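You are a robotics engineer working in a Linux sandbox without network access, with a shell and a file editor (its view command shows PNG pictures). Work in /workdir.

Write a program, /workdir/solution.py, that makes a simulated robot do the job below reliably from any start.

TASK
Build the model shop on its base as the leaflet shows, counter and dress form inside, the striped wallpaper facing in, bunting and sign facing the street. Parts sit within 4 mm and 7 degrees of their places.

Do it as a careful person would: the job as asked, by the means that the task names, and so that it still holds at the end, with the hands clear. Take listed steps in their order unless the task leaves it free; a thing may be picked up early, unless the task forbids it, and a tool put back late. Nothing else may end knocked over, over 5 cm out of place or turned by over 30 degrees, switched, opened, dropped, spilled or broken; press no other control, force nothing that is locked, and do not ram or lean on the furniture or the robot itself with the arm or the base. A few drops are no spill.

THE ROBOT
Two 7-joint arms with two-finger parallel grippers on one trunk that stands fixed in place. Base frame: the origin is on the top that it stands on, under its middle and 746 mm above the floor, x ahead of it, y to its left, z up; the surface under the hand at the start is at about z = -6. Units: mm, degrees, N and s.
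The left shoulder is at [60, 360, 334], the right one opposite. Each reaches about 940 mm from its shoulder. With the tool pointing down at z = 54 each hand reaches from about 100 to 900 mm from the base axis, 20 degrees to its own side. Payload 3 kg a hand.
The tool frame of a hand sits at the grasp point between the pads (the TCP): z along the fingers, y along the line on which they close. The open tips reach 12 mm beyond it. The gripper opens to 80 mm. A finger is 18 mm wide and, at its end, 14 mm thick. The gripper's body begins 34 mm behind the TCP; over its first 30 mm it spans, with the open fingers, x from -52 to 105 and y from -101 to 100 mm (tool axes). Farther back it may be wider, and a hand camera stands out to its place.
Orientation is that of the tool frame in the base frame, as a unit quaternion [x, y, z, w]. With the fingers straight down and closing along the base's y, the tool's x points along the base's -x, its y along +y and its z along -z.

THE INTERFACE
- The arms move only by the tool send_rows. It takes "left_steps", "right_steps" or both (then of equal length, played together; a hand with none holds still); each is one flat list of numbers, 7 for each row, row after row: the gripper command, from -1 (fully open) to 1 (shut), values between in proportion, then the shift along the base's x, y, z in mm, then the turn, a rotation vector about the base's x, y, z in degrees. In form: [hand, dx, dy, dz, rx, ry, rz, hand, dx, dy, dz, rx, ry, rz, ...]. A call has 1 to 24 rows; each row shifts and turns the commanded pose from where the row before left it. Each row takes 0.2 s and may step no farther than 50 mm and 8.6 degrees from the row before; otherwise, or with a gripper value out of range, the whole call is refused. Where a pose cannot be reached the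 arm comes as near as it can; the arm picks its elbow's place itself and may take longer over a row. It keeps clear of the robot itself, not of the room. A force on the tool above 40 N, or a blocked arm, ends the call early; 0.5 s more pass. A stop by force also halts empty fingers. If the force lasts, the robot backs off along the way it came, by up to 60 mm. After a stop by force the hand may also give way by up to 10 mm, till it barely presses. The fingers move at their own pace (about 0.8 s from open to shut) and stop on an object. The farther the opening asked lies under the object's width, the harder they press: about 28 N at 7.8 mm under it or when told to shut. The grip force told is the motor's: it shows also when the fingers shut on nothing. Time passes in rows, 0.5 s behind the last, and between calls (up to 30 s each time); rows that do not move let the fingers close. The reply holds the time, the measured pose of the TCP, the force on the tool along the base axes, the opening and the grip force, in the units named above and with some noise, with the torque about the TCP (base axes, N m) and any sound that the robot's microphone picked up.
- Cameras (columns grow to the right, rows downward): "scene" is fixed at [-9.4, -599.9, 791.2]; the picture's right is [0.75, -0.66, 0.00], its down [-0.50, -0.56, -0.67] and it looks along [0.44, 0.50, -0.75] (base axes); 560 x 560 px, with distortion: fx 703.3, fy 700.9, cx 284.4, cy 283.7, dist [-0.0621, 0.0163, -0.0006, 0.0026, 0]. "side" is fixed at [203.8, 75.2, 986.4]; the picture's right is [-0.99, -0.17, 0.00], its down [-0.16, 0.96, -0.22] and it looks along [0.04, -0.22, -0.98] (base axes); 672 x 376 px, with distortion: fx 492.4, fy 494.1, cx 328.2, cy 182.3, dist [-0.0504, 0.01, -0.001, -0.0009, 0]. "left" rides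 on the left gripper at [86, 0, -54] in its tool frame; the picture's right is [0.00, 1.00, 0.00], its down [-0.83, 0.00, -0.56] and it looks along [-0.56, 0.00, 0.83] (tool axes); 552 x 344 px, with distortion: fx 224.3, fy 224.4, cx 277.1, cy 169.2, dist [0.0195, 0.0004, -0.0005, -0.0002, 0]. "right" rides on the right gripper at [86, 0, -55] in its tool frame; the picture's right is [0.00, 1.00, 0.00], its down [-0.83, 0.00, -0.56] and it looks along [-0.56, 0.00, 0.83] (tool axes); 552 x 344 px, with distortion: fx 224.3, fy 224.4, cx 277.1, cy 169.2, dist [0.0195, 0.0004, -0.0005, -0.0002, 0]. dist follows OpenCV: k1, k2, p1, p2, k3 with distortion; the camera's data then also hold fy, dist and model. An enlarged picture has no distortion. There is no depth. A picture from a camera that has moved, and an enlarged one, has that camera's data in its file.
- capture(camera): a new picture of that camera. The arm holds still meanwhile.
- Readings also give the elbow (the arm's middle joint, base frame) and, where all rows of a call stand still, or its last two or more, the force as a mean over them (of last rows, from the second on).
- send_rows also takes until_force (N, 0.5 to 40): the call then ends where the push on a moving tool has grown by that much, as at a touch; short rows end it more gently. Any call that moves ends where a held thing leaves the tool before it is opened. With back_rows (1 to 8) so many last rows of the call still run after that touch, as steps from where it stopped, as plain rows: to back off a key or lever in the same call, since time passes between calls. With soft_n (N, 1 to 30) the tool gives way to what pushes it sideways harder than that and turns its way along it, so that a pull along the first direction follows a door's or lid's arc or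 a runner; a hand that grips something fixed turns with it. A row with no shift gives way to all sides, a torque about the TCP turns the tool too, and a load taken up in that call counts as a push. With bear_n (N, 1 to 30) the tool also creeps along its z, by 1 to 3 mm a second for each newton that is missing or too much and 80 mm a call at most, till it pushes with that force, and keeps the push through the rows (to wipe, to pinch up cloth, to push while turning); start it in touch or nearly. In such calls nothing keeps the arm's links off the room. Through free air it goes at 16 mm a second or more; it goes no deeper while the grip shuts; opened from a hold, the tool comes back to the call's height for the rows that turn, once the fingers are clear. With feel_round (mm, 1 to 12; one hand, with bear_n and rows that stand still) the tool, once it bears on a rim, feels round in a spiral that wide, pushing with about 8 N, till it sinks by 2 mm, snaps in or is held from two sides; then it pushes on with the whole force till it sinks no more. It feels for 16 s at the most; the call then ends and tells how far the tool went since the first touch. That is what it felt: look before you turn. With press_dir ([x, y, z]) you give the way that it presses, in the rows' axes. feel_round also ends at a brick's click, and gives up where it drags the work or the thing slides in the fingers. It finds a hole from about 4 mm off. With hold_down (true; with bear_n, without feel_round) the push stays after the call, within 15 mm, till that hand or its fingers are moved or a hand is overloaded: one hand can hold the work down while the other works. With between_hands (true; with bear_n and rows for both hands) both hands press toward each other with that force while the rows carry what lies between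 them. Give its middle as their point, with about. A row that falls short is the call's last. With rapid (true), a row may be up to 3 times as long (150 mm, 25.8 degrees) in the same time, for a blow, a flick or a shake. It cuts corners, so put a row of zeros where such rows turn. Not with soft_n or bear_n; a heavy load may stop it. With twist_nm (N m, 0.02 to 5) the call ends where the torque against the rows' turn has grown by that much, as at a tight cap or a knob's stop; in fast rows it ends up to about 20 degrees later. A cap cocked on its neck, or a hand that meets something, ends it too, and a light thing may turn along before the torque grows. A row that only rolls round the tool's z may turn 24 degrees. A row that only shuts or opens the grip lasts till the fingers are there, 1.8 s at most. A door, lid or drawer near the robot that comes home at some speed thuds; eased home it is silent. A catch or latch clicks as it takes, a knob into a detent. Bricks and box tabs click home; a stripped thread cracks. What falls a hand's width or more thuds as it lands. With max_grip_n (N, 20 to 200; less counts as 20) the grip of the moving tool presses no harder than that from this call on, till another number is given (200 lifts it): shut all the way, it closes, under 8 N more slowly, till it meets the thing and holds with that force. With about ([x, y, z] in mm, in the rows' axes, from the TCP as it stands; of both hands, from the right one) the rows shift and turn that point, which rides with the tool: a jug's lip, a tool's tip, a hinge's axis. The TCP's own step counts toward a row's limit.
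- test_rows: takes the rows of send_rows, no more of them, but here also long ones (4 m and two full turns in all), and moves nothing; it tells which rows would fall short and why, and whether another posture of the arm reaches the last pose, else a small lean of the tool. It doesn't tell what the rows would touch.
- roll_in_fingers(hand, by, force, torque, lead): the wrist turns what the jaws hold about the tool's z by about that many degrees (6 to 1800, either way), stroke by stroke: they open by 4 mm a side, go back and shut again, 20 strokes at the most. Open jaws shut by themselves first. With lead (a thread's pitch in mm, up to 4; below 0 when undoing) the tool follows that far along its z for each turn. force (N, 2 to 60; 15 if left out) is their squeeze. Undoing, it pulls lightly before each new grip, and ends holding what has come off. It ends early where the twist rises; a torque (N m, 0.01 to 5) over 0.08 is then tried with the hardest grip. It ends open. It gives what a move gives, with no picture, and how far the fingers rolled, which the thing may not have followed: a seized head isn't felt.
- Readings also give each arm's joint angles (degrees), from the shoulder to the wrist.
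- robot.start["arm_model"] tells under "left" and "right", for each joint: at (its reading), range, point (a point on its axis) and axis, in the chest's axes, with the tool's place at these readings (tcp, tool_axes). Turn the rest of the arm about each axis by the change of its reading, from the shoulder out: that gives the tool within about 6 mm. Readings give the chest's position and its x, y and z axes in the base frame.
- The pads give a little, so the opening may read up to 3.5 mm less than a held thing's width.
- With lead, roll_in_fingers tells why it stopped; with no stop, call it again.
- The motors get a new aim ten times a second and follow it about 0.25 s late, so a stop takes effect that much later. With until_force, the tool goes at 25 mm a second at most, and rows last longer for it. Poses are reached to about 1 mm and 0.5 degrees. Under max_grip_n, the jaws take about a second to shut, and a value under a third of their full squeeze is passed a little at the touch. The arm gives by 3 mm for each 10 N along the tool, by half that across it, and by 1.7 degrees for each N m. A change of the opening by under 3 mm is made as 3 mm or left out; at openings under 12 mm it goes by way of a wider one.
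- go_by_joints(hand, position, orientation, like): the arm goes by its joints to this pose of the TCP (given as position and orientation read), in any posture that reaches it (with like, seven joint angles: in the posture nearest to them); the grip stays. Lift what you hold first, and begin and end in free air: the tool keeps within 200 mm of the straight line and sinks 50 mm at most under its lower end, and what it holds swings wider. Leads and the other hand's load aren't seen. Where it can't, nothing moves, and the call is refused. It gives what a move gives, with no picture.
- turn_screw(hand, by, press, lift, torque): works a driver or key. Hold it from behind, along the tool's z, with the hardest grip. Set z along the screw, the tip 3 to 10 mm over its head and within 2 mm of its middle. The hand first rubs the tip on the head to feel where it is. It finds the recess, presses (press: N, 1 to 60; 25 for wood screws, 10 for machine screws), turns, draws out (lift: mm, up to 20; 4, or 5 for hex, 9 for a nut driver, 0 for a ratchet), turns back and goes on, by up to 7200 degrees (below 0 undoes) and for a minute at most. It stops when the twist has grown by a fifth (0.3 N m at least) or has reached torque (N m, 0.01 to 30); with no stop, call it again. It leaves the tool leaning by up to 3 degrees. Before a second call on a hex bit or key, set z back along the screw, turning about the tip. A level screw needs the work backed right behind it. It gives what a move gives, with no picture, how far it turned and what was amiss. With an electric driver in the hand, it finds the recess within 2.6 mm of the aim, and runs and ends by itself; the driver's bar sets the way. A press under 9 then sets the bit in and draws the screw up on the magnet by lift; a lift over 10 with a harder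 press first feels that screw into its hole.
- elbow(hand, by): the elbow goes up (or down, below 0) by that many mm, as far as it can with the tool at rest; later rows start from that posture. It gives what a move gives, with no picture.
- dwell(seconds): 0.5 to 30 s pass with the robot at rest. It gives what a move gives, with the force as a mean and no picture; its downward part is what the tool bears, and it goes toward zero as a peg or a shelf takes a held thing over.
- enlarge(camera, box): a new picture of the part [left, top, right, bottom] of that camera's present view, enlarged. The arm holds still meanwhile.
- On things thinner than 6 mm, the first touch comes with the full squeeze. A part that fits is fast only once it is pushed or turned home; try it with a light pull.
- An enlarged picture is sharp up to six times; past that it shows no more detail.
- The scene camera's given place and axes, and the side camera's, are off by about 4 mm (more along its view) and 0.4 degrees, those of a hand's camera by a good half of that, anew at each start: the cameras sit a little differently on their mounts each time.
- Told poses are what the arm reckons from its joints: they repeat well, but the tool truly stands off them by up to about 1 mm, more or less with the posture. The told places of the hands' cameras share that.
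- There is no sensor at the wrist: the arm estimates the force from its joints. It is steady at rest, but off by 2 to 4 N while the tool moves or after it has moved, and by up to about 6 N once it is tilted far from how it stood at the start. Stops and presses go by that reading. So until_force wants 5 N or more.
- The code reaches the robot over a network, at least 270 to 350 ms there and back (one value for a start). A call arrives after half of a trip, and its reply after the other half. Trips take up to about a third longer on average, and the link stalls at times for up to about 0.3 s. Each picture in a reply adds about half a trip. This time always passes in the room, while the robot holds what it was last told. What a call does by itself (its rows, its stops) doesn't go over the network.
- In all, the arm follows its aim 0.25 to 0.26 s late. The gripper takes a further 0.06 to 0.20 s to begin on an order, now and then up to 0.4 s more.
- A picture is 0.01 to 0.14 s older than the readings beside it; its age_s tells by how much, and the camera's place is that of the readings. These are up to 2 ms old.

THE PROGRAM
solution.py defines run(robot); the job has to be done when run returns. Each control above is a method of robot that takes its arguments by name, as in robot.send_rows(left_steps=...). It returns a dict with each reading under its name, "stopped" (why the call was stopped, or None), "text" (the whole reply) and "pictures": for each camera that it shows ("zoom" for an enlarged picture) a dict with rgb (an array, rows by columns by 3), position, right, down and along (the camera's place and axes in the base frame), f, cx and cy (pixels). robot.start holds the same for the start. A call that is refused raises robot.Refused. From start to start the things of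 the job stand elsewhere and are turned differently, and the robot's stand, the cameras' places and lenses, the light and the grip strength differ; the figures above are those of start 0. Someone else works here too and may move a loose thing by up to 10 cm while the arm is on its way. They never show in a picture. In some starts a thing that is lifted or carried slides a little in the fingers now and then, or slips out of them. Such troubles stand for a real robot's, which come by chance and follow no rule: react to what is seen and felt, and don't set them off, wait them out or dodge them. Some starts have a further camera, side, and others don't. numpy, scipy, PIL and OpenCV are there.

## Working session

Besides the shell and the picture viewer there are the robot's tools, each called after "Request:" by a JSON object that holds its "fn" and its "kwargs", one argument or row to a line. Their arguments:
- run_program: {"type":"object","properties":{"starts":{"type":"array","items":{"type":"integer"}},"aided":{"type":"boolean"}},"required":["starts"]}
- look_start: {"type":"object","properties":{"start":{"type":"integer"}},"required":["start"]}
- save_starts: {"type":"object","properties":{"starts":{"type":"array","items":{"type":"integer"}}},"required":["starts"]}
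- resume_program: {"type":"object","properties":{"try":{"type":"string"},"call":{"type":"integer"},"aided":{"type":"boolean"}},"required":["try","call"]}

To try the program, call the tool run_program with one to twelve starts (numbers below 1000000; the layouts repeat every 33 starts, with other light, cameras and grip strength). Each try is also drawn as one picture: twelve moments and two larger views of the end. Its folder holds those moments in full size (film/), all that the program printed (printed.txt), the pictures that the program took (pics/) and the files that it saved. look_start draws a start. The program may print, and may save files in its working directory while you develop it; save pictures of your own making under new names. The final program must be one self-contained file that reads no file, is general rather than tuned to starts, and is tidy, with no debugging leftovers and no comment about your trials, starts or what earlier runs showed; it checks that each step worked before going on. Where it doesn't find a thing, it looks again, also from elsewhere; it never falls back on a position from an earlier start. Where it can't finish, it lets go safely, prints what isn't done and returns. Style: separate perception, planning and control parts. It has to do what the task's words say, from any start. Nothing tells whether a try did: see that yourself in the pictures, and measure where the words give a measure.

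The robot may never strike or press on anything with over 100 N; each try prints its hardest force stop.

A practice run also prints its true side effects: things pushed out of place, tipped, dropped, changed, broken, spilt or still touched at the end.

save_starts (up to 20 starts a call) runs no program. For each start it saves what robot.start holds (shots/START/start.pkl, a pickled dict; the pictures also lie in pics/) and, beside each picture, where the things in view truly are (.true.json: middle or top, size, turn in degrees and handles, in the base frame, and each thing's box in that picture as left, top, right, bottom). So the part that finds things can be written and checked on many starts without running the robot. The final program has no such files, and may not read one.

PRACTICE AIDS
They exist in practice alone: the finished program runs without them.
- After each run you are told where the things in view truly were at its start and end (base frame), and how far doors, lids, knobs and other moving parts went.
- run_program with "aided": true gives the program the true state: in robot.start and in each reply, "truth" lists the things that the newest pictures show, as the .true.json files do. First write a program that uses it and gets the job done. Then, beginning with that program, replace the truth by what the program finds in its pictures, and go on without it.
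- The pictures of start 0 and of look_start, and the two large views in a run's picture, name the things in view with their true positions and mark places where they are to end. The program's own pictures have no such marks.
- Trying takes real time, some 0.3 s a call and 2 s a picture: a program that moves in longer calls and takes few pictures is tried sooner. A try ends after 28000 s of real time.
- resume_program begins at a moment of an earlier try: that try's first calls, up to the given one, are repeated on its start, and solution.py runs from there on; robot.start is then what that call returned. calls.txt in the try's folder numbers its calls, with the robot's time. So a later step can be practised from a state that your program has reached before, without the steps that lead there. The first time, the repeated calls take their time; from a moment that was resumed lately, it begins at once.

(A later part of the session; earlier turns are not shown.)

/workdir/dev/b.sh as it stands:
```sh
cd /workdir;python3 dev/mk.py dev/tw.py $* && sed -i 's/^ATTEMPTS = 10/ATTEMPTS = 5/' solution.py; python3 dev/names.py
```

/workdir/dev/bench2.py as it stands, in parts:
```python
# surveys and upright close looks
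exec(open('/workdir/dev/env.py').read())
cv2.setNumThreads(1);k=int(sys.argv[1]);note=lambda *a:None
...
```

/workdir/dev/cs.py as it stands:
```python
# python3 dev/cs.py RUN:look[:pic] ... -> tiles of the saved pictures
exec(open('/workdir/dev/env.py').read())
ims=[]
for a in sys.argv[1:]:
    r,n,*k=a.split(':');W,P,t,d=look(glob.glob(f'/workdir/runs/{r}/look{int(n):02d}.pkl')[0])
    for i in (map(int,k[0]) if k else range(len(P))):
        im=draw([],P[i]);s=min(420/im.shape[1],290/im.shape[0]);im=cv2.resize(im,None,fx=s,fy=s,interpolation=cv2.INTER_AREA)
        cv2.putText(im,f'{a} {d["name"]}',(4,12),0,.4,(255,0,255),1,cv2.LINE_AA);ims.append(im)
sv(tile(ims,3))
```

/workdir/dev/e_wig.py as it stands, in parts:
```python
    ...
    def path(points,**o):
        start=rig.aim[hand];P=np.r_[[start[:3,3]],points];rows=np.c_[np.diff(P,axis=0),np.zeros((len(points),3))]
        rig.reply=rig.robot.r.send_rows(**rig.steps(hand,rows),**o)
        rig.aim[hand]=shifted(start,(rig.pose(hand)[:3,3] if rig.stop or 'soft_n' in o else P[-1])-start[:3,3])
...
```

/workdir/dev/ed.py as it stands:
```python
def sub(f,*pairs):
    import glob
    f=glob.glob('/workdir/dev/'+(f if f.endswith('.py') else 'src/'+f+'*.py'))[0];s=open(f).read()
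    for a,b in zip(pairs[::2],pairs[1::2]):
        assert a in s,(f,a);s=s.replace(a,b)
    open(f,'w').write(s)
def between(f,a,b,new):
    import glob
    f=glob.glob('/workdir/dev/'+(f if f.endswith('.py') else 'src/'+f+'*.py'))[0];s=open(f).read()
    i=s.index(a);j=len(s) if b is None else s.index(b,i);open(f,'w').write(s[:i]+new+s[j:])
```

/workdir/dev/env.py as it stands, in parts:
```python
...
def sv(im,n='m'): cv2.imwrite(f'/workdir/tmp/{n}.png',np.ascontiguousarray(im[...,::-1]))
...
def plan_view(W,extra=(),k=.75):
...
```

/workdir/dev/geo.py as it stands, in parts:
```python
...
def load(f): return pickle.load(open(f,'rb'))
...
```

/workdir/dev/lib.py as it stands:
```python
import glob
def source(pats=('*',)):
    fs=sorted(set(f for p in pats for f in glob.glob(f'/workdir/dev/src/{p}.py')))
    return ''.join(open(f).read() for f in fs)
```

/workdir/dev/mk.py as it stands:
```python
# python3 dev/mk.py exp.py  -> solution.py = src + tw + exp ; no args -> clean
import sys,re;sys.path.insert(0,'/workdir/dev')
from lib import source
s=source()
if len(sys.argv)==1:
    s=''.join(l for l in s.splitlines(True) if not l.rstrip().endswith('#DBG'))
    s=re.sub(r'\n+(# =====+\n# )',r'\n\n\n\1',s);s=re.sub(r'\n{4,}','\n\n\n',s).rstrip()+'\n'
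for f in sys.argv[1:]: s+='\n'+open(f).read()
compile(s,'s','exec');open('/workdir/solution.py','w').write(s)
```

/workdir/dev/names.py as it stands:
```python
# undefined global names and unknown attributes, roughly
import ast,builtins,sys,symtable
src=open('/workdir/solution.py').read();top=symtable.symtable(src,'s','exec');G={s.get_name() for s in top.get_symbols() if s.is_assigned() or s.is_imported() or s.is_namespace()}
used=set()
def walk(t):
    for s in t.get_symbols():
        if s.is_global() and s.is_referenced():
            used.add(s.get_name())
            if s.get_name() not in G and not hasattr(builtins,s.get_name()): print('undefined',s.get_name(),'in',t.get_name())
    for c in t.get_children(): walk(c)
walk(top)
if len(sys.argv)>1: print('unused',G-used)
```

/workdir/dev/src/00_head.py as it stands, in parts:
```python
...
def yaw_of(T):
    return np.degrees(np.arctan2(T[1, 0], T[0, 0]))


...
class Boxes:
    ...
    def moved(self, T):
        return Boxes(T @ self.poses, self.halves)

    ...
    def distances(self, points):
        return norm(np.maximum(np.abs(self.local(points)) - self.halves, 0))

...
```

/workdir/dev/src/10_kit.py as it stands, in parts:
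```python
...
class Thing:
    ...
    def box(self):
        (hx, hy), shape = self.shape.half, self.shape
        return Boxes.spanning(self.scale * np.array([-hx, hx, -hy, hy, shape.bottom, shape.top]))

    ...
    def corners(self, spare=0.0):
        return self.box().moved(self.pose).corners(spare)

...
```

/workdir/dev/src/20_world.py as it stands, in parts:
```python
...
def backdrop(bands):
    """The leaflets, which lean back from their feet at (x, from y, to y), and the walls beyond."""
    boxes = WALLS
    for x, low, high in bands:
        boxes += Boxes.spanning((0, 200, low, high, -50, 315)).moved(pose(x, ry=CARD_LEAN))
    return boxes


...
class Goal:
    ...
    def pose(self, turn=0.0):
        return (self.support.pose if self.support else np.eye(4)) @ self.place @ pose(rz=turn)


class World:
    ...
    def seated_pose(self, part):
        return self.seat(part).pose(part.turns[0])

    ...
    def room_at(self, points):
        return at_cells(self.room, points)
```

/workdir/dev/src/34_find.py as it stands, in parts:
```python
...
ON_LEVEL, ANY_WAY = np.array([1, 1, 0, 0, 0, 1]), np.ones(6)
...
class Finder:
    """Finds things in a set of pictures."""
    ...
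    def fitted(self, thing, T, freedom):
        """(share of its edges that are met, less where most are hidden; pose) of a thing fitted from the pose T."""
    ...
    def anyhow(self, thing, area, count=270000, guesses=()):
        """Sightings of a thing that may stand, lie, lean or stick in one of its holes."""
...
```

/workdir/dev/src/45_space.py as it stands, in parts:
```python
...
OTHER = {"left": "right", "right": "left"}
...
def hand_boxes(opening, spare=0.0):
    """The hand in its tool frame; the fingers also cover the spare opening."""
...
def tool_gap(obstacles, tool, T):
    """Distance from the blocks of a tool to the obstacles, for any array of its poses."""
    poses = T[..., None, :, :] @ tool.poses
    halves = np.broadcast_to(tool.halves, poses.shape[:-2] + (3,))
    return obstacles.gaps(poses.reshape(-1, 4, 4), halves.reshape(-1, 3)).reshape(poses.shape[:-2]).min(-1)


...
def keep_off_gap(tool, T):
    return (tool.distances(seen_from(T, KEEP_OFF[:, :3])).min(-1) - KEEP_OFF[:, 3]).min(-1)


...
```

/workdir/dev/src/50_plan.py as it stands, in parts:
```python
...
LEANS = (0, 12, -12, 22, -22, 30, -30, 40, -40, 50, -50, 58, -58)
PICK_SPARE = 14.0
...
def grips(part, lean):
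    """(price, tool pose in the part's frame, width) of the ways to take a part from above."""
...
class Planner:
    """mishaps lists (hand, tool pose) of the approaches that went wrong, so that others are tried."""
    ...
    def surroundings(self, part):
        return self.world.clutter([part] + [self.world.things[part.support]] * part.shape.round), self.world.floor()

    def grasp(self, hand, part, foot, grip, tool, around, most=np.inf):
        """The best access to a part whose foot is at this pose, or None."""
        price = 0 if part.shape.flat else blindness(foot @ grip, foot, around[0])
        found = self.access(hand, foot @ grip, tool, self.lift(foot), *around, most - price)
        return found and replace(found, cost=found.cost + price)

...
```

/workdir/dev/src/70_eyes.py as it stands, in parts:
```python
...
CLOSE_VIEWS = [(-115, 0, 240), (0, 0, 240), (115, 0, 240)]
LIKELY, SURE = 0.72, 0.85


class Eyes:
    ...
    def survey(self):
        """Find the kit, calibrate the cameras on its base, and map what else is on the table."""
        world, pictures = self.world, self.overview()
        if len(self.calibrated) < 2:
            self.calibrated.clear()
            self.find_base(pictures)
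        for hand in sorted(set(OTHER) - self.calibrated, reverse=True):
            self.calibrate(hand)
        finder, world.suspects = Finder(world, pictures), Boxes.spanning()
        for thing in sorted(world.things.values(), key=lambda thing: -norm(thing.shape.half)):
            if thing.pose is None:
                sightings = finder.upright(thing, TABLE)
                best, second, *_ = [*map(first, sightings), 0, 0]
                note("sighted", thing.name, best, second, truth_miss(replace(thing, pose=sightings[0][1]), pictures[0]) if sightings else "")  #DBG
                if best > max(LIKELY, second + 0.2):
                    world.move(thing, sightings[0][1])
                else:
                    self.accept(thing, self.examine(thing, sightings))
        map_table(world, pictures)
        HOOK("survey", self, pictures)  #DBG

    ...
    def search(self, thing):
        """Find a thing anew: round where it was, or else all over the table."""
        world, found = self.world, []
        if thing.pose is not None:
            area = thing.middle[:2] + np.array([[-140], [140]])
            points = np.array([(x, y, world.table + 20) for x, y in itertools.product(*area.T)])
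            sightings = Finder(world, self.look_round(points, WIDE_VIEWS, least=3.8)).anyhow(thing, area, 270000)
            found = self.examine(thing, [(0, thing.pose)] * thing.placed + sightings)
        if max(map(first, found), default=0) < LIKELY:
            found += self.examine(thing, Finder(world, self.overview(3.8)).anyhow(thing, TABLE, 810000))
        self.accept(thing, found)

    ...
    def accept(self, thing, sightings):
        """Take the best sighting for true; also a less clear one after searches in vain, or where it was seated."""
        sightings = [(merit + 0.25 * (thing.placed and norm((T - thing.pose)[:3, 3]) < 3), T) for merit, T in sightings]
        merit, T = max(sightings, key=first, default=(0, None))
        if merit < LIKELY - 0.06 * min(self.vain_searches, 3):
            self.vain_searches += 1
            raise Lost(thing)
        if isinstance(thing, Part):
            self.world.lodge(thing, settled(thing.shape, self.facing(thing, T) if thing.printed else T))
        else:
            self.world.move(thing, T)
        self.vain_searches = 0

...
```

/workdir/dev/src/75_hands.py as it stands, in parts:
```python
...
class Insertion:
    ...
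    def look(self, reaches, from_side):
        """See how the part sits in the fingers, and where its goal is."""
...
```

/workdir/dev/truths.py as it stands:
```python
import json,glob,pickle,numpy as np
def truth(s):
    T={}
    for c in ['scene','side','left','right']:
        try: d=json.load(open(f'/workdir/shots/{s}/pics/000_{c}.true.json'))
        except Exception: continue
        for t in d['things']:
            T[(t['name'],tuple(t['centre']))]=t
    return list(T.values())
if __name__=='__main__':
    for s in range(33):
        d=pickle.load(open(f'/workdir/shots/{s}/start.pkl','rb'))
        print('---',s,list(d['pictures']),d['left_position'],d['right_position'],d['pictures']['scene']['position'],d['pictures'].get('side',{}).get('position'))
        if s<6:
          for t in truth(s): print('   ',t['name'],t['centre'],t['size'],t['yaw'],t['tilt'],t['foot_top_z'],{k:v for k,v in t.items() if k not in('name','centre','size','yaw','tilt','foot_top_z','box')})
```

```bash
cd /workdir && cat > tmp/t3.py <<'EOF'
exec(open('/workdir/dev/env.py').read())
for n in (8,9,10,11,13,20,21,23):
    W,P,th,d=look(f'runs/035_start24/look{n:02d}.pkl');F=Finder(W,P);m,T=F.anyhow(th,d['area'],60000)[0];tw=replace(th,pose=T)
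    print(n,round(m,2),round(F.fitted(th,T,ANY_WAY)[0],2),tw.middle,round(tw.tilt),W.backdrop.distances(tw.middle).min().round(),tool_gap(W.backdrop,th.box(),T).round(),W.room_at(tw.middle).round())
EOF
python3 tmp/t3.py
```

```text
8 0.72 0.46 [ 578.85 -225.39   45.87] 0 25.0 1.0 0.0
9 0.81 0.54 [ 579.41 -210.02   45.37] 0 24.0 1.0 0.0
10 0.73 0.52 [ 591.7  -188.06   41.95] 19 12.0 1.0 0.0
11 0.77 0.51 [ 571.75 -233.3    51.82] 13 34.0 -1.0 10.0
13 0.8 0.57 [ 575.56 -258.24   35.24] 7 22.0 -5.0 5.0
20 0.72 0.49 [584.49 235.3   44.21] 9 19.0 -7.0 0.0
21 0.7 0.47 [ 391.11 -513.67   38.43] 1 79.0 -8.0 0.0
23 0.76 0.54 [ 384.91 -512.29   38.44] 1 84.0 -3.0 0.0
```

```bash
cd /workdir && cat > tmp/e.py <<'EOF'
import sys;sys.path.insert(0,'dev')
from ed import *
sub('70','''        if max(map(first, found), default=0) < LIKELY:
''','''        if max(map(first, found), default=0) < least_merit(thing):
''','if merit < LIKELY - 0.06','if merit < least_merit(thing) - 0.06','if best > max(LIKELY, second + 0.2):','if best > max(least_merit(thing), second + 0.2):',
'''LIKELY, SURE = 0.72, 0.85
''','''SURE = 0.85


def least_merit(thing):
    """The merit from which a sighting is believed; a panel's plain outline is more easily mistaken."""
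    return 0.82 if thing.shape.flat else 0.72
''')
EOF
python3 tmp/e.py; bash dev/b.sh; cat > dev/mem.sh <<'EOF'
while true; do echo $(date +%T) $(free -m | awk '/Mem/{print $7}') $(ps -eo rss,comm --sort=-rss | awk 'NR>1&&NR<7{printf "%d ",$1/1024}'); sleep 2; done > /workdir/tmp/mem.txt
EOF
(setsid nohup bash dev/mem.sh >/dev/null 2>&1 &)
```

```text
(no output)
```

Request:
{"fn": "run_program", "kwargs": {
  "starts": [24,27],
  "aided": true
}}

```text
start 24: the program ran to its end; ended at 4231 s after 2240 calls; force stops 3, the hardest at 44 N; side effects: none; picture: runs/037_start24/film.png
truly, at the start (base frame, mm): shop base middle [301.0, -247.0, 6.0], turned -89.0 degrees; shop counter middle [73.0, -219.0, 15.0], turned -146.0 degrees; dress form stand middle [485.0, -210.0, 21.0], turned 161.0 degrees; dress form middle [329.0, -404.0, 16.0], turned -125.0 degrees; long shop wall middle [458.0, 30.0, 45.0], turned -75.0 degrees; short shop wall middle [311.0, 38.0, 45.0], turned -75.0 degrees; short shop wall middle [381.0, -39.0, 45.0], turned -75.0 degrees; gate panel middle [357.0, 45.0, 45.0], turned -75.0 degrees; window panel middle [413.0, 18.0, 45.0], turned -75.0 degrees; shop roof middle [467.0, -327.0, 8.0], turned 44.0 degrees; shop sign middle [269.0, 16.0, 21.0], turned -75.0 degrees; chimney middle [147.0, -494.0, 16.0], turned 146.0 degrees; rose pot middle [191.0, -168.0, 15.0], turned 65.0 degrees; rose pot middle [150.0, -450.0, 15.0], turned 163.0 degrees; street lamp middle [291.0, -64.0, 48.0], turned -75.0 degrees; book page middle [382.0, -610.0, 12.0], turned -90.0 degrees
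truly, at the end (base frame, mm): shop base middle [351.0, -248.0, 6.0], turned -146.0 degrees; shop counter middle [392.0, -253.0, 20.0], turned -146.0 degrees; dress form stand middle [338.0, -281.0, 27.0], turned 133.0 degrees; dress form middle [338.0, -281.0, 52.0], turned -127.0 degrees; long shop wall middle [378.0, -288.0, 45.0], turned -146.0 degrees; short shop wall middle [426.0, -224.0, 45.0], turned 123.0 degrees; short shop wall middle [301.0, -308.0, 45.0], turned -56.0 degrees; gate panel middle [390.0, -217.0, 45.0], turned -146.0 degrees; window panel middle [325.0, -261.0, 45.0], turned -146.0 degrees; shop roof middle [364.0, -266.0, 90.0], turned -147.0 degrees; shop sign middle [365.0, -246.0, 107.0], turned -146.0 degrees; chimney middle [322.0, -306.0, 107.0], turned -146.0 degrees; rose pot middle [397.0, -172.0, 20.0], turned 119.0 degrees; rose pot middle [135.0, -413.0, 8.0], turned -114.0 degrees; street lamp middle [262.0, -260.0, 48.0], turned 49.0 degrees; spacer strip middle [194.0, -713.0, 11.0], turned 0.0 degrees
Not done, since the middle pot is not where it was. Not seated: middle pot.
BAD [('middle pot', [-62.0, -0.1, -0.4], 0, 0)] 1

start 27: the program ran to its end; ended at 1726 s after 966 calls; force stops 0; side effects: none; picture: runs/037_start27/film.png
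truly, at the start (base frame, mm): shop base middle [285.0, -164.0, 6.0], turned -94.0 degrees; shop counter middle [245.0, -387.0, 15.0], turned 135.0 degrees; dress form stand middle [362.0, -387.0, 21.0], turned -66.0 degrees; dress form middle [411.0, -290.0, 15.0], turned -42.0 degrees; long shop wall middle [461.0, 22.0, 44.0], turned -118.0 degrees; short shop wall middle [361.0, 128.0, 44.0], turned -118.0 degrees; short shop wall middle [358.0, 25.0, 44.0], turned -118.0 degrees; gate panel middle [399.0, 102.0, 44.0], turned -118.0 degrees; window panel middle [421.0, 44.0, 44.0], turned -118.0 degrees; shop roof middle [448.0, -174.0, 8.0], turned 147.0 degrees; shop sign middle [316.0, 141.0, 21.0], turned -118.0 degrees; chimney middle [202.0, -314.0, 15.0], turned -103.0 degrees; rose pot middle [172.0, -155.0, 14.0], turned 53.0 degrees; rose pot middle [179.0, -96.0, 14.0], turned 54.0 degrees; street lamp middle [277.0, 69.0, 47.0], turned -118.0 degrees; book page middle [352.0, -551.0, 12.0], turned -94.0 degrees
truly, at the end (base frame, mm): shop base middle [336.0, -188.0, 6.0], turned -167.0 degrees; shop counter middle [371.0, -208.0, 20.0], turned 12.0 degrees; dress form stand middle [312.0, -215.0, 26.0], turned -120.0 degrees; dress form middle [312.0, -215.0, 51.0], turned -15.0 degrees; long shop wall middle [346.0, -236.0, 44.0], turned -167.0 degrees; short shop wall middle [414.0, -194.0, 44.0], turned 103.0 degrees; short shop wall middle [268.0, -227.0, 44.0], turned -77.0 degrees; gate panel middle [383.0, -174.0, 44.0], turned -167.0 degrees; window panel middle [307.0, -191.0, 44.0], turned -167.0 degrees; shop roof middle [342.0, -210.0, 89.0], turned -167.0 degrees; shop sign middle [351.0, -191.0, 106.0], turned -167.0 degrees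; chimney middle [290.0, -232.0, 105.0], turned -77.0 degrees; rose pot middle [406.0, -135.0, 19.0], turned 34.0 degrees; rose pot middle [345.0, -148.0, 19.0], turned 83.0 degrees; street lamp middle [249.0, -168.0, 47.0], turned -167.0 degrees; book back board middle [291.0, -737.0, 22.0], turned -94.0 degrees
BAD [] 0
```

```bash
cd /workdir && python3 dev/lg.py '037*'; sort -n -k2 tmp/mem.txt | head -3; sort -n -k3 tmp/mem.txt | tail -1
```

```text
# 037_start24
 CAL (-3,-4,5 t0) c3 E:left 0.95 t0
174 counter left 5.2 L22.0: <UNREACHED left hand would fall short: row 6 (row 6: the arm would meet the robot's body; s> <left hand does not reach [ 72. -218. 29.]>
215 counter left 8.2 L22.0: <UNREACHED left hand would fall short: row 6 (row 6: the arm would meet the robot's body; s> <left hand does not reach [ 72. -218. 29.]>
583 long wall left 1.1 L0.0: ^599 DROP602 <long wall LOST> w7 c8 E:long 0.93 t0 f-0.00 f+0.23
812 window left 2.1 L0.0: ^831 DROP836 <window LOST> w9 c10 E:wind 0.98 t91 f-0.40 f-0.41
912 rescue window left 4.8 72.3 [-54. -12. 45.]: ^925
929 handover window right 8.2:
1133 roof right 4.1 L12.0: ^1149 DROP1153 <roof LOST> w11 c12 E:roof 1.16 t0
1202 roof right 4.1 L0.0: [141_roo 0.06/256 (-43,-55,-0 t0)] <roof LOST> w13 c14 E:roof 1.10 t0
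1269 roof right 4.6 L-22.0: ^1291 DROP1293 <roof LOST> w15 c16 E:roof 1.10 t0
1394 rescue chimney right 16 16.5 [ 0. -8. 32.]: ^1417
2295 slide middle pot [ 59.1 -10.1] 0.0: w31 c32 E:midd 1.03 t83 <middle pot does not get to its seat>
3090 slide middle pot [ 74.2 -50.8] 0.0: w47 c48 E:midd 0.99 t83 <middle pot does not get to its seat>
3688 slide middle pot [ 77.8 -45.2] 0.0: w59 c60 E:midd 0.98 t84 <NOWAY> <middle pot LOST> w61 c62 E:midd 0.97 t83
4043 slide middle pot [101.6 -63.7] 0.0: w67 c68 E:midd 0.92 t83 <NOWAY> <middle pot LOST> w69 c70 E:midd 0.95 t83 <NOWAY> <middle pot LOST>
# 037_start27
 CAL (1,-4,5 t0) c3 E:left 0.96 t0 S:stan 0.73/0.43
754 window left 2 L0.0: ^773 DROP777 <window LOST> w7 c8 E:wind 1.00 t90 f-0.01
842 rescue window left 3.7 71.8 [-51. 4. 45.]: ^860
864 handover window right 7.4:
1006 gate left 0.7 L0.0: <gate LOST> w9 c10 E:gate 1.07 t10 f-0.22 f+0.02
1085 rescue gate left 7.1 4.1 [-26. 0. 47.]: ^1131
1134 gate left 0.6 L30 to rack: [112_gat 0.71/32 (-1,-4,-9 t11)] [114_gat 0.59/32 (-1,-4,-10 t11)] p14 [116_gat 0.70/32 (-2,-4,-9 t11)] S [118_gat 0.62/255 (-2,-4,-0 t11)] [119_gat 0.62/255 (-2,-4,-0 t11)] [120_gat 0.62/255 (-2,-4,-0 t11)] <gate has slid in fingers>
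1180 handover gate right 8.5: S [121_gat 0.48/266 (-0,-2,3 t11)] [122_gat 0.48/266 (-0,-2,3 t11)] [123_gat 0.48/266 (-0,-2,3 t11)] [124_gat 0.86/59 (-2,-2,4 t11)]
1325 roof right 3.5 L0.0: [159_roo 0.06/271 (54,24,-0 t0)] <roof LOST> w11 c12 E:roof 1.24 t0sort: cannot read: tmp/mem.txt: No such file or directory
sort: cannot read: tmp/mem.txt: No such file or directory
```

```bash
cd /workdir && python3 dev/lg.py '037_start24' all | awk '$1>1250' | cut -c1-130; grep -E "stops so far" runs/037_start24/log.txt | cut -c1-260; grep -E "examined middle" runs/037_start24/log.txt | wc -l; cat > tmp/t3.py <<'EOF'
exec(open('/workdir/dev/env.py').read())
for n in range(18,72,2):
    d=pickle.load(open(f'runs/037_start24/look{n:02d}.pkl','rb'));print([(*map(int,t['centre']),int(t['yaw']),t['tilt']) for t in d['truth'] if t['name']=='rose pot' and t['centre'][1]<-300][0],end=' ')
EOF
python3 tmp/t3.py; python3 dev/cs.py 037_start24:18 037_start24:70
```

```text
 CAL (-3,-4,5 t0) c3 E:left 0.95 t0
1269 roof right 4.6 L-22.0: ^1291 DROP1293 <roof LOST> w15 c16 E:roof 1.10 t0
1345 roof right 4.6 L-12.0: ^1368 p0
1394 rescue chimney right 16 16.5 [ 0. -8. 32.]: ^1417
1421 chimney right 1.7 L-30 to roof: p9 p0
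1470 sign left 1.5 L0 to roof: ^1488 p-0
1516 lamp left 1.1 L0.0: ^1531 p1
1563 left pot left 3.5 L30.0: ^1582 p-0
1610 slide middle pot [ 11.2 -33.1] 0.0: w17 c18 E:midd 0.99 t83
1708 slide middle pot [59.9 -3.2] 0.0: w19 c20 E:midd 0.99 t84
1804 slide middle pot [ 52.7 -28.6 ] 0.0: w21 c22 E:midd 0.99 t83
1902 slide middle pot [ 48.6 -35.1] 0.0: w23 c24 E:midd 1.02 t83
1996 slide middle pot [ 46.5 -37.8] 0.0: w25 c26 E:midd 1.03 t84
2095 slide middle pot [ 45.1 -39.5] 0.0: w27 c28 E:midd 1.02 t83
2190 slide middle pot [48.6 35.1] 0.0: w29 c30 E:midd 0.98 t84
2295 slide middle pot [ 59.1 -10.1] 0.0: w31 c32 E:midd 1.03 t83 <middle pot does not get to its seat>
2390 slide middle pot [ 75.4 -49.0] 0.0: w33 c34 E:midd 0.97 t84
2490 slide middle pot [ 75.4 -49.0] 0.0: w35 c36 E:midd 0.97 t83
2590 slide middle pot [59.6 -6.7] 0.0: w37 c38 E:midd 0.98 t84
2688 slide middle pot [ 72.6 -53.1] 0.0: w39 c40 E:midd 0.98 t84
2790 slide middle pot [ 72.7 -52.9] 0.0: w41 c42 E:midd 0.99 t84
2889 slide middle pot [ 73.5 -51.8] 0.0: w43 c44 E:midd 1.00 t83
2991 slide middle pot [ 73.1 -52.3] 0.0: w45 c46 E:midd 1.02 t83
3090 slide middle pot [ 74.2 -50.8] 0.0: w47 c48 E:midd 0.99 t83 <middle pot does not get to its seat>
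3190 slide middle pot [ 74.8 -49.9] 0.0: w49 c50 E:midd 0.98 t84
3291 slide middle pot [ 74.5 -50.4] 0.0: w51 c52 E:midd 1.02 t84
3391 slide middle pot [ 76.3 -47.6] 0.0: w53 c54 E:midd 1.01 t84
3490 slide middle pot [ 76.6 -47.2] 0.0: w55 c56 E:midd 1.03 t83
3590 slide middle pot [ 77.2 -46.1] 0.0: w57 c58 E:midd 1.03 t83
3688 slide middle pot [ 77.8 -45.2] 0.0: w59 c60 E:midd 0.98 t84 <NOWAY> <middle pot LOST> w61 c62 E:midd 0.97 t83
3845 slide middle pot [ 75.7 -48.5] 0.0: w63 c64 E:midd 0.98 t83
3940 slide middle pot [102 -63.1] 0.0: w65 c66 E:midd 0.98 t83
4043 slide middle pot [101.6 -63.7] 0.0: w67 c68 E:midd 0.92 t83 <NOWAY> <middle pot LOST> w69 c70 E:midd 0.95 t83 <NOWAY> <middle
  3889   REPLY send_rows ['stops so far: 1, the hardest at 43 N', 'stopped in row 6 (right hand): the force on the tool passed its limit at 43 N (the readings are from after the stop); the commanded pose is now the measured one']
  3972   REPLY send_rows ['stops so far: 2, the hardest at 43 N', 'stopped in row 7 (right hand): the force on the tool passed its limit at 40 N (the readings are from after the stop); the commanded pose is now the measured one']
  3993   REPLY send_rows ['stops so far: 3, the hardest at 44 N', 'stopped in row 3 (right hand): the force on the tool passed its limit at 44 N (the readings are from after the stop); the commanded pose is now the measured one']
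  4077   REPLY send_rows ['stops so far: 3, the hardest at 44 N', 'stopped in row 7 (right hand): the f']
27
(156, -461, 8, -162, 84) (156, -457, 8, 177, 84) (149, -452, 8, -164, 84) (150, -447, 8, -174, 84) (156, -444, 8, 1, 84) (156, -452, 8, -27, 84) (160, -428, 8, -124, 84) (158, -424, 8, -120, 84) (156, -423, 8, -119, 84) (155, -421, 8, -123, 84) (154, -421, 8, -123, 84) (153, -420, 8, -122, 84) (153, -420, 8, -122, 84) (152, -420, 8, -122, 84) (151, -419, 8, -121, 84) (151, -419, 8, -121, 84) (151, -419, 8, -120, 84) (149, -418, 8, -118, 84) (148, -418, 8, -118, 84) (148, -417, 8, -118, 84) (147, -417, 8, -117, 84) (141, -417, 8, -115, 84) (141, -417, 8, -115, 84) (141, -416, 8, -116, 84) (141, -416, 8, -116, 84) (135, -413, 8, -114, 84) (135, -413, 8, -114, 84) 
```

View /workdir/tmp/m.png

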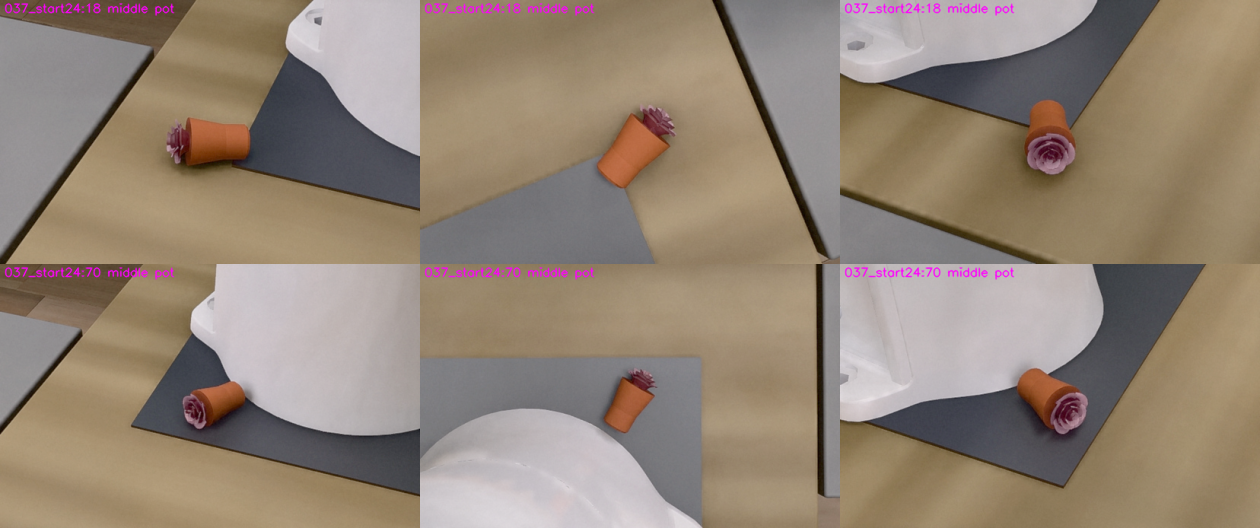

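```bash
cd /workdir && cat dev/feas.py; cat > tmp/t3.py <<'EOF'
exec(open('/workdir/dev/env.py').read())
W,P,th,d=look('runs/037_start24/look04.pkl');print(d['kind'],W.table)
for name in ('chimney','middle pot'):
    th=W.things[name];print(name,th.pose[:3,3]);pl=Planner(W);cl,fl=pl.surroundings(th);rows=[]
    for lean in LEANS:
        for price,grip,width in grips(th,lean):
            tool=hand_boxes(width,PICK_SPARE);T=th.pose@grip;c=tool[8:].moved(T).corners()
            g=(keep_off_gap(tool,T),tool_gap(fl,tool,T),tool_gap(cl,tool,T),((W.room_at(c)<15)&(c[:,2]<W.table+36)).any())
            rows.append((g[0],lean,round(yaw_of(T)),np.round(g,1),[bool(pl.grasp(h,th,th.pose,grip,tool,(cl,fl))) for h in OTHER]))
    for r in sorted(rows,key=lambda r:-r[0])[:6]: print('  ',*r[1:])
    th.pose=W.seated_pose(W.things['counter'])
sv(plan_view(W))
EOF
python3 tmp/t3.py; grep -h UNREACHED runs/*/log.txt | wc -l; ls dev
```

```text
import os;os.environ['OMP_NUM_THREADS']=os.environ['OPENBLAS_NUM_THREADS']='1'
exec(open('/workdir/dev/env.py').read())
L=lambda q:f"{q.pick.hand[0]}{np.degrees(np.arcsin(-q.grip[2,0])):.0f}/{q.pick.cost:.1f}+{q.place.cost:.1f}"
def aside(p,*a):
    w=P.set_aside(p,*a)
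    if w: p.pose=w[0].goal.pose(w[0].turn);out.append(f'aside({p.name} {L(w[0])})')
    else: out.append(f'NOASIDE({p.name})')
    return bool(w)
def slide(r):
    t=r.thing
    for b in r.blockers: aside(b,Boxes(r.way@t.box().poses,np.repeat(t.box().halves,len(r.way),0)))
    B=t.pose;W.move(t,r.way[-1]);out.append(f'slide {t.name}{(t.pose-B)[:2,3].round()}{turn_between(B,t.pose)[2]:.0f}')
for s in map(int,sys.argv[1:]):
    T=truth(s);W=World();fill_world(W,T,max([t['centre'][0] for t in T if t['name']!='shop leaflet'])+65);P=Planner(W);t0=time.time();out=[]
    for p in W.parts:
        if p.pose is None: p.pose=W.seated_pose(p);continue
        pl=P.plans(p,W.seat(p))
        if (not pl or pl[0].cost>9) and not p.berth:
            if not aside(p) and (r:=P.freeing_slide(p)): slide(r)
            pl=P.plans(p,W.seat(p))
        if pl:
            if pl[0].cost>6: out.append(f"{p.name}:{L(pl[0])}")
        else: out.append(f"{p.name.upper()}:NONE(seat {P.reach_cost(p,W.seated_pose(p),0,20):.1f})")
        p.pose=W.seated_pose(p);p.carrier=p.support
        if p.name=='counter':
            out.append(f'[{P.awkwardness(W.base.pose,40):.1f}]');t1=time.time();r=P.base_slide()
            if r: slide(r);out.append(f'->{P.awkwardness(W.base.pose,40):.1f} {time.time()-t1:.0f}s')
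            for b in P.hemmed_in(): out.append('hem');aside(b)
    print(s,f'{time.time()-t0:.0f}s',' '.join(out),flush=True)
survey -1.1019452287329585
chimney [ 147.   -494.73   -1.1 ]
   -58 146 [42.6 10.3  3.1  1. ] [False, False]
   58 -34 [ 42.6 -25.    3.1   1. ] [False, False]
   40 -34 [42.5  5.6  3.   1. ] [False, False]
   50 -34 [ 42.4 -12.4   3.    1. ] [False, False]
   30 -34 [32.6 17.2  2.9  1. ] [False, False]
   -50 146 [30.7 16.1  3.   1. ] [False, False]
middle pot [ 149.63 -450.68   -1.1 ]
   58 -41 [ 20.  -25.   46.1   1. ] [False, False]
   50 -41 [ 19.9 -16.   43.    1. ] [False, False]
   58 -56 [ 18.1 -25.   56.4   1. ] [False, False]
   50 -56 [ 18.  -16.   58.6   1. ] [False, False]
   -58 139 [17.   6.7 46.1  1. ] [False, False]
   40 -41 [16.5  2.  49.4  1. ] [False, False]
9
b.sh
ba2.py
ba_base.py
base.py
bench.py
bench.sh
bench2.py
cases.pkl
cases.py
cl.py
cs.py
e_build.py
e_drop.py
e_fine.py
e_probe.py
e_probe2.py
e_probe3.py
e_profile.py
e_survey.py
e_truth.py
e_two.py
e_wig.py
ed.py
env.py
ex.py
feas.py
feas.sh
geo.py
kin0.py
lg.py
lg.sh
lib.py
lk.py
mem.sh
mk.py
mont.py
names.py
pics.py
plot.py
plotlay.py
pushes.py
show.py
src
src_bak32
src_old1
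sv.py
t_find.py
truths.py
tw.py
```

View /workdir/tmp/m.png

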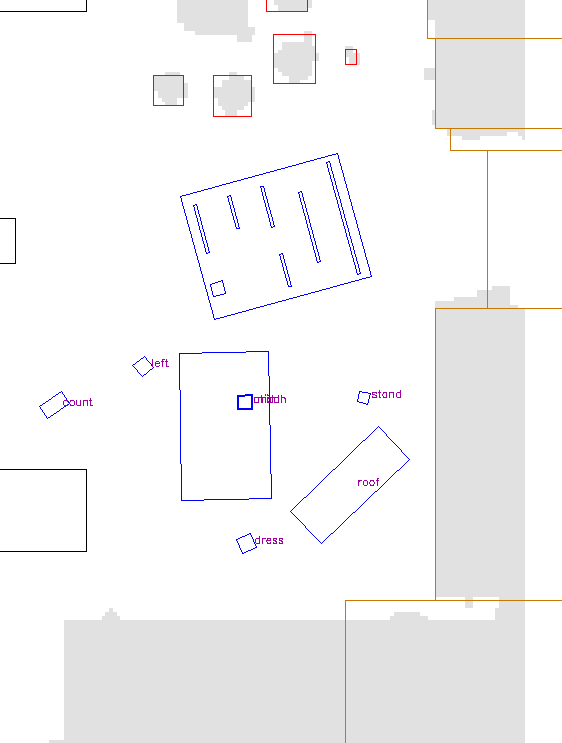

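```bash
cd /workdir && ls && wc -l dev/src/* && cat dev/b.sh && cat dev/mk.py && ls runs | tail -15
```

```text
dev
pics
runs
shots
solution.py
start0
tmp
   140 dev/src/00_head.py
   175 dev/src/10_kit.py
   155 dev/src/20_world.py
    55 dev/src/30_picture.py
   245 dev/src/32_edges.py
   263 dev/src/34_find.py
    58 dev/src/36_table.py
    92 dev/src/40_kin.py
   145 dev/src/45_space.py
   435 dev/src/50_plan.py
   145 dev/src/60_rig.py
    69 dev/src/65_motion.py
   265 dev/src/70_eyes.py
   218 dev/src/75_hands.py
   164 dev/src/80_job.py
  2624 total
cd /workdir;python3 dev/mk.py dev/tw.py $* && sed -i 's/^ATTEMPTS = 10/ATTEMPTS = 5/' solution.py; python3 dev/names.py
# python3 dev/mk.py exp.py  -> solution.py = src + tw + exp ; no args -> clean
import sys,re;sys.path.insert(0,'/workdir/dev')
from lib import source
s=source()
if len(sys.argv)==1:
    s=''.join(l for l in s.splitlines(True) if not l.rstrip().endswith('#DBG'))
    s=re.sub(r'\n+(# =====+\n# )',r'\n\n\n\1',s);s=re.sub(r'\n{4,}','\n\n\n',s).rstrip()+'\n'
for f in sys.argv[1:]: s+='\n'+open(f).read()
compile(s,'s','exec');open('/workdir/solution.py','w').write(s)
034_start19
035_start21
035_start22
035_start23
035_start24
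035_start25
035_start26
036_start24
036_start27
036_start28
036_start29
036_start30
036_start31
037_start24
037_start27
```

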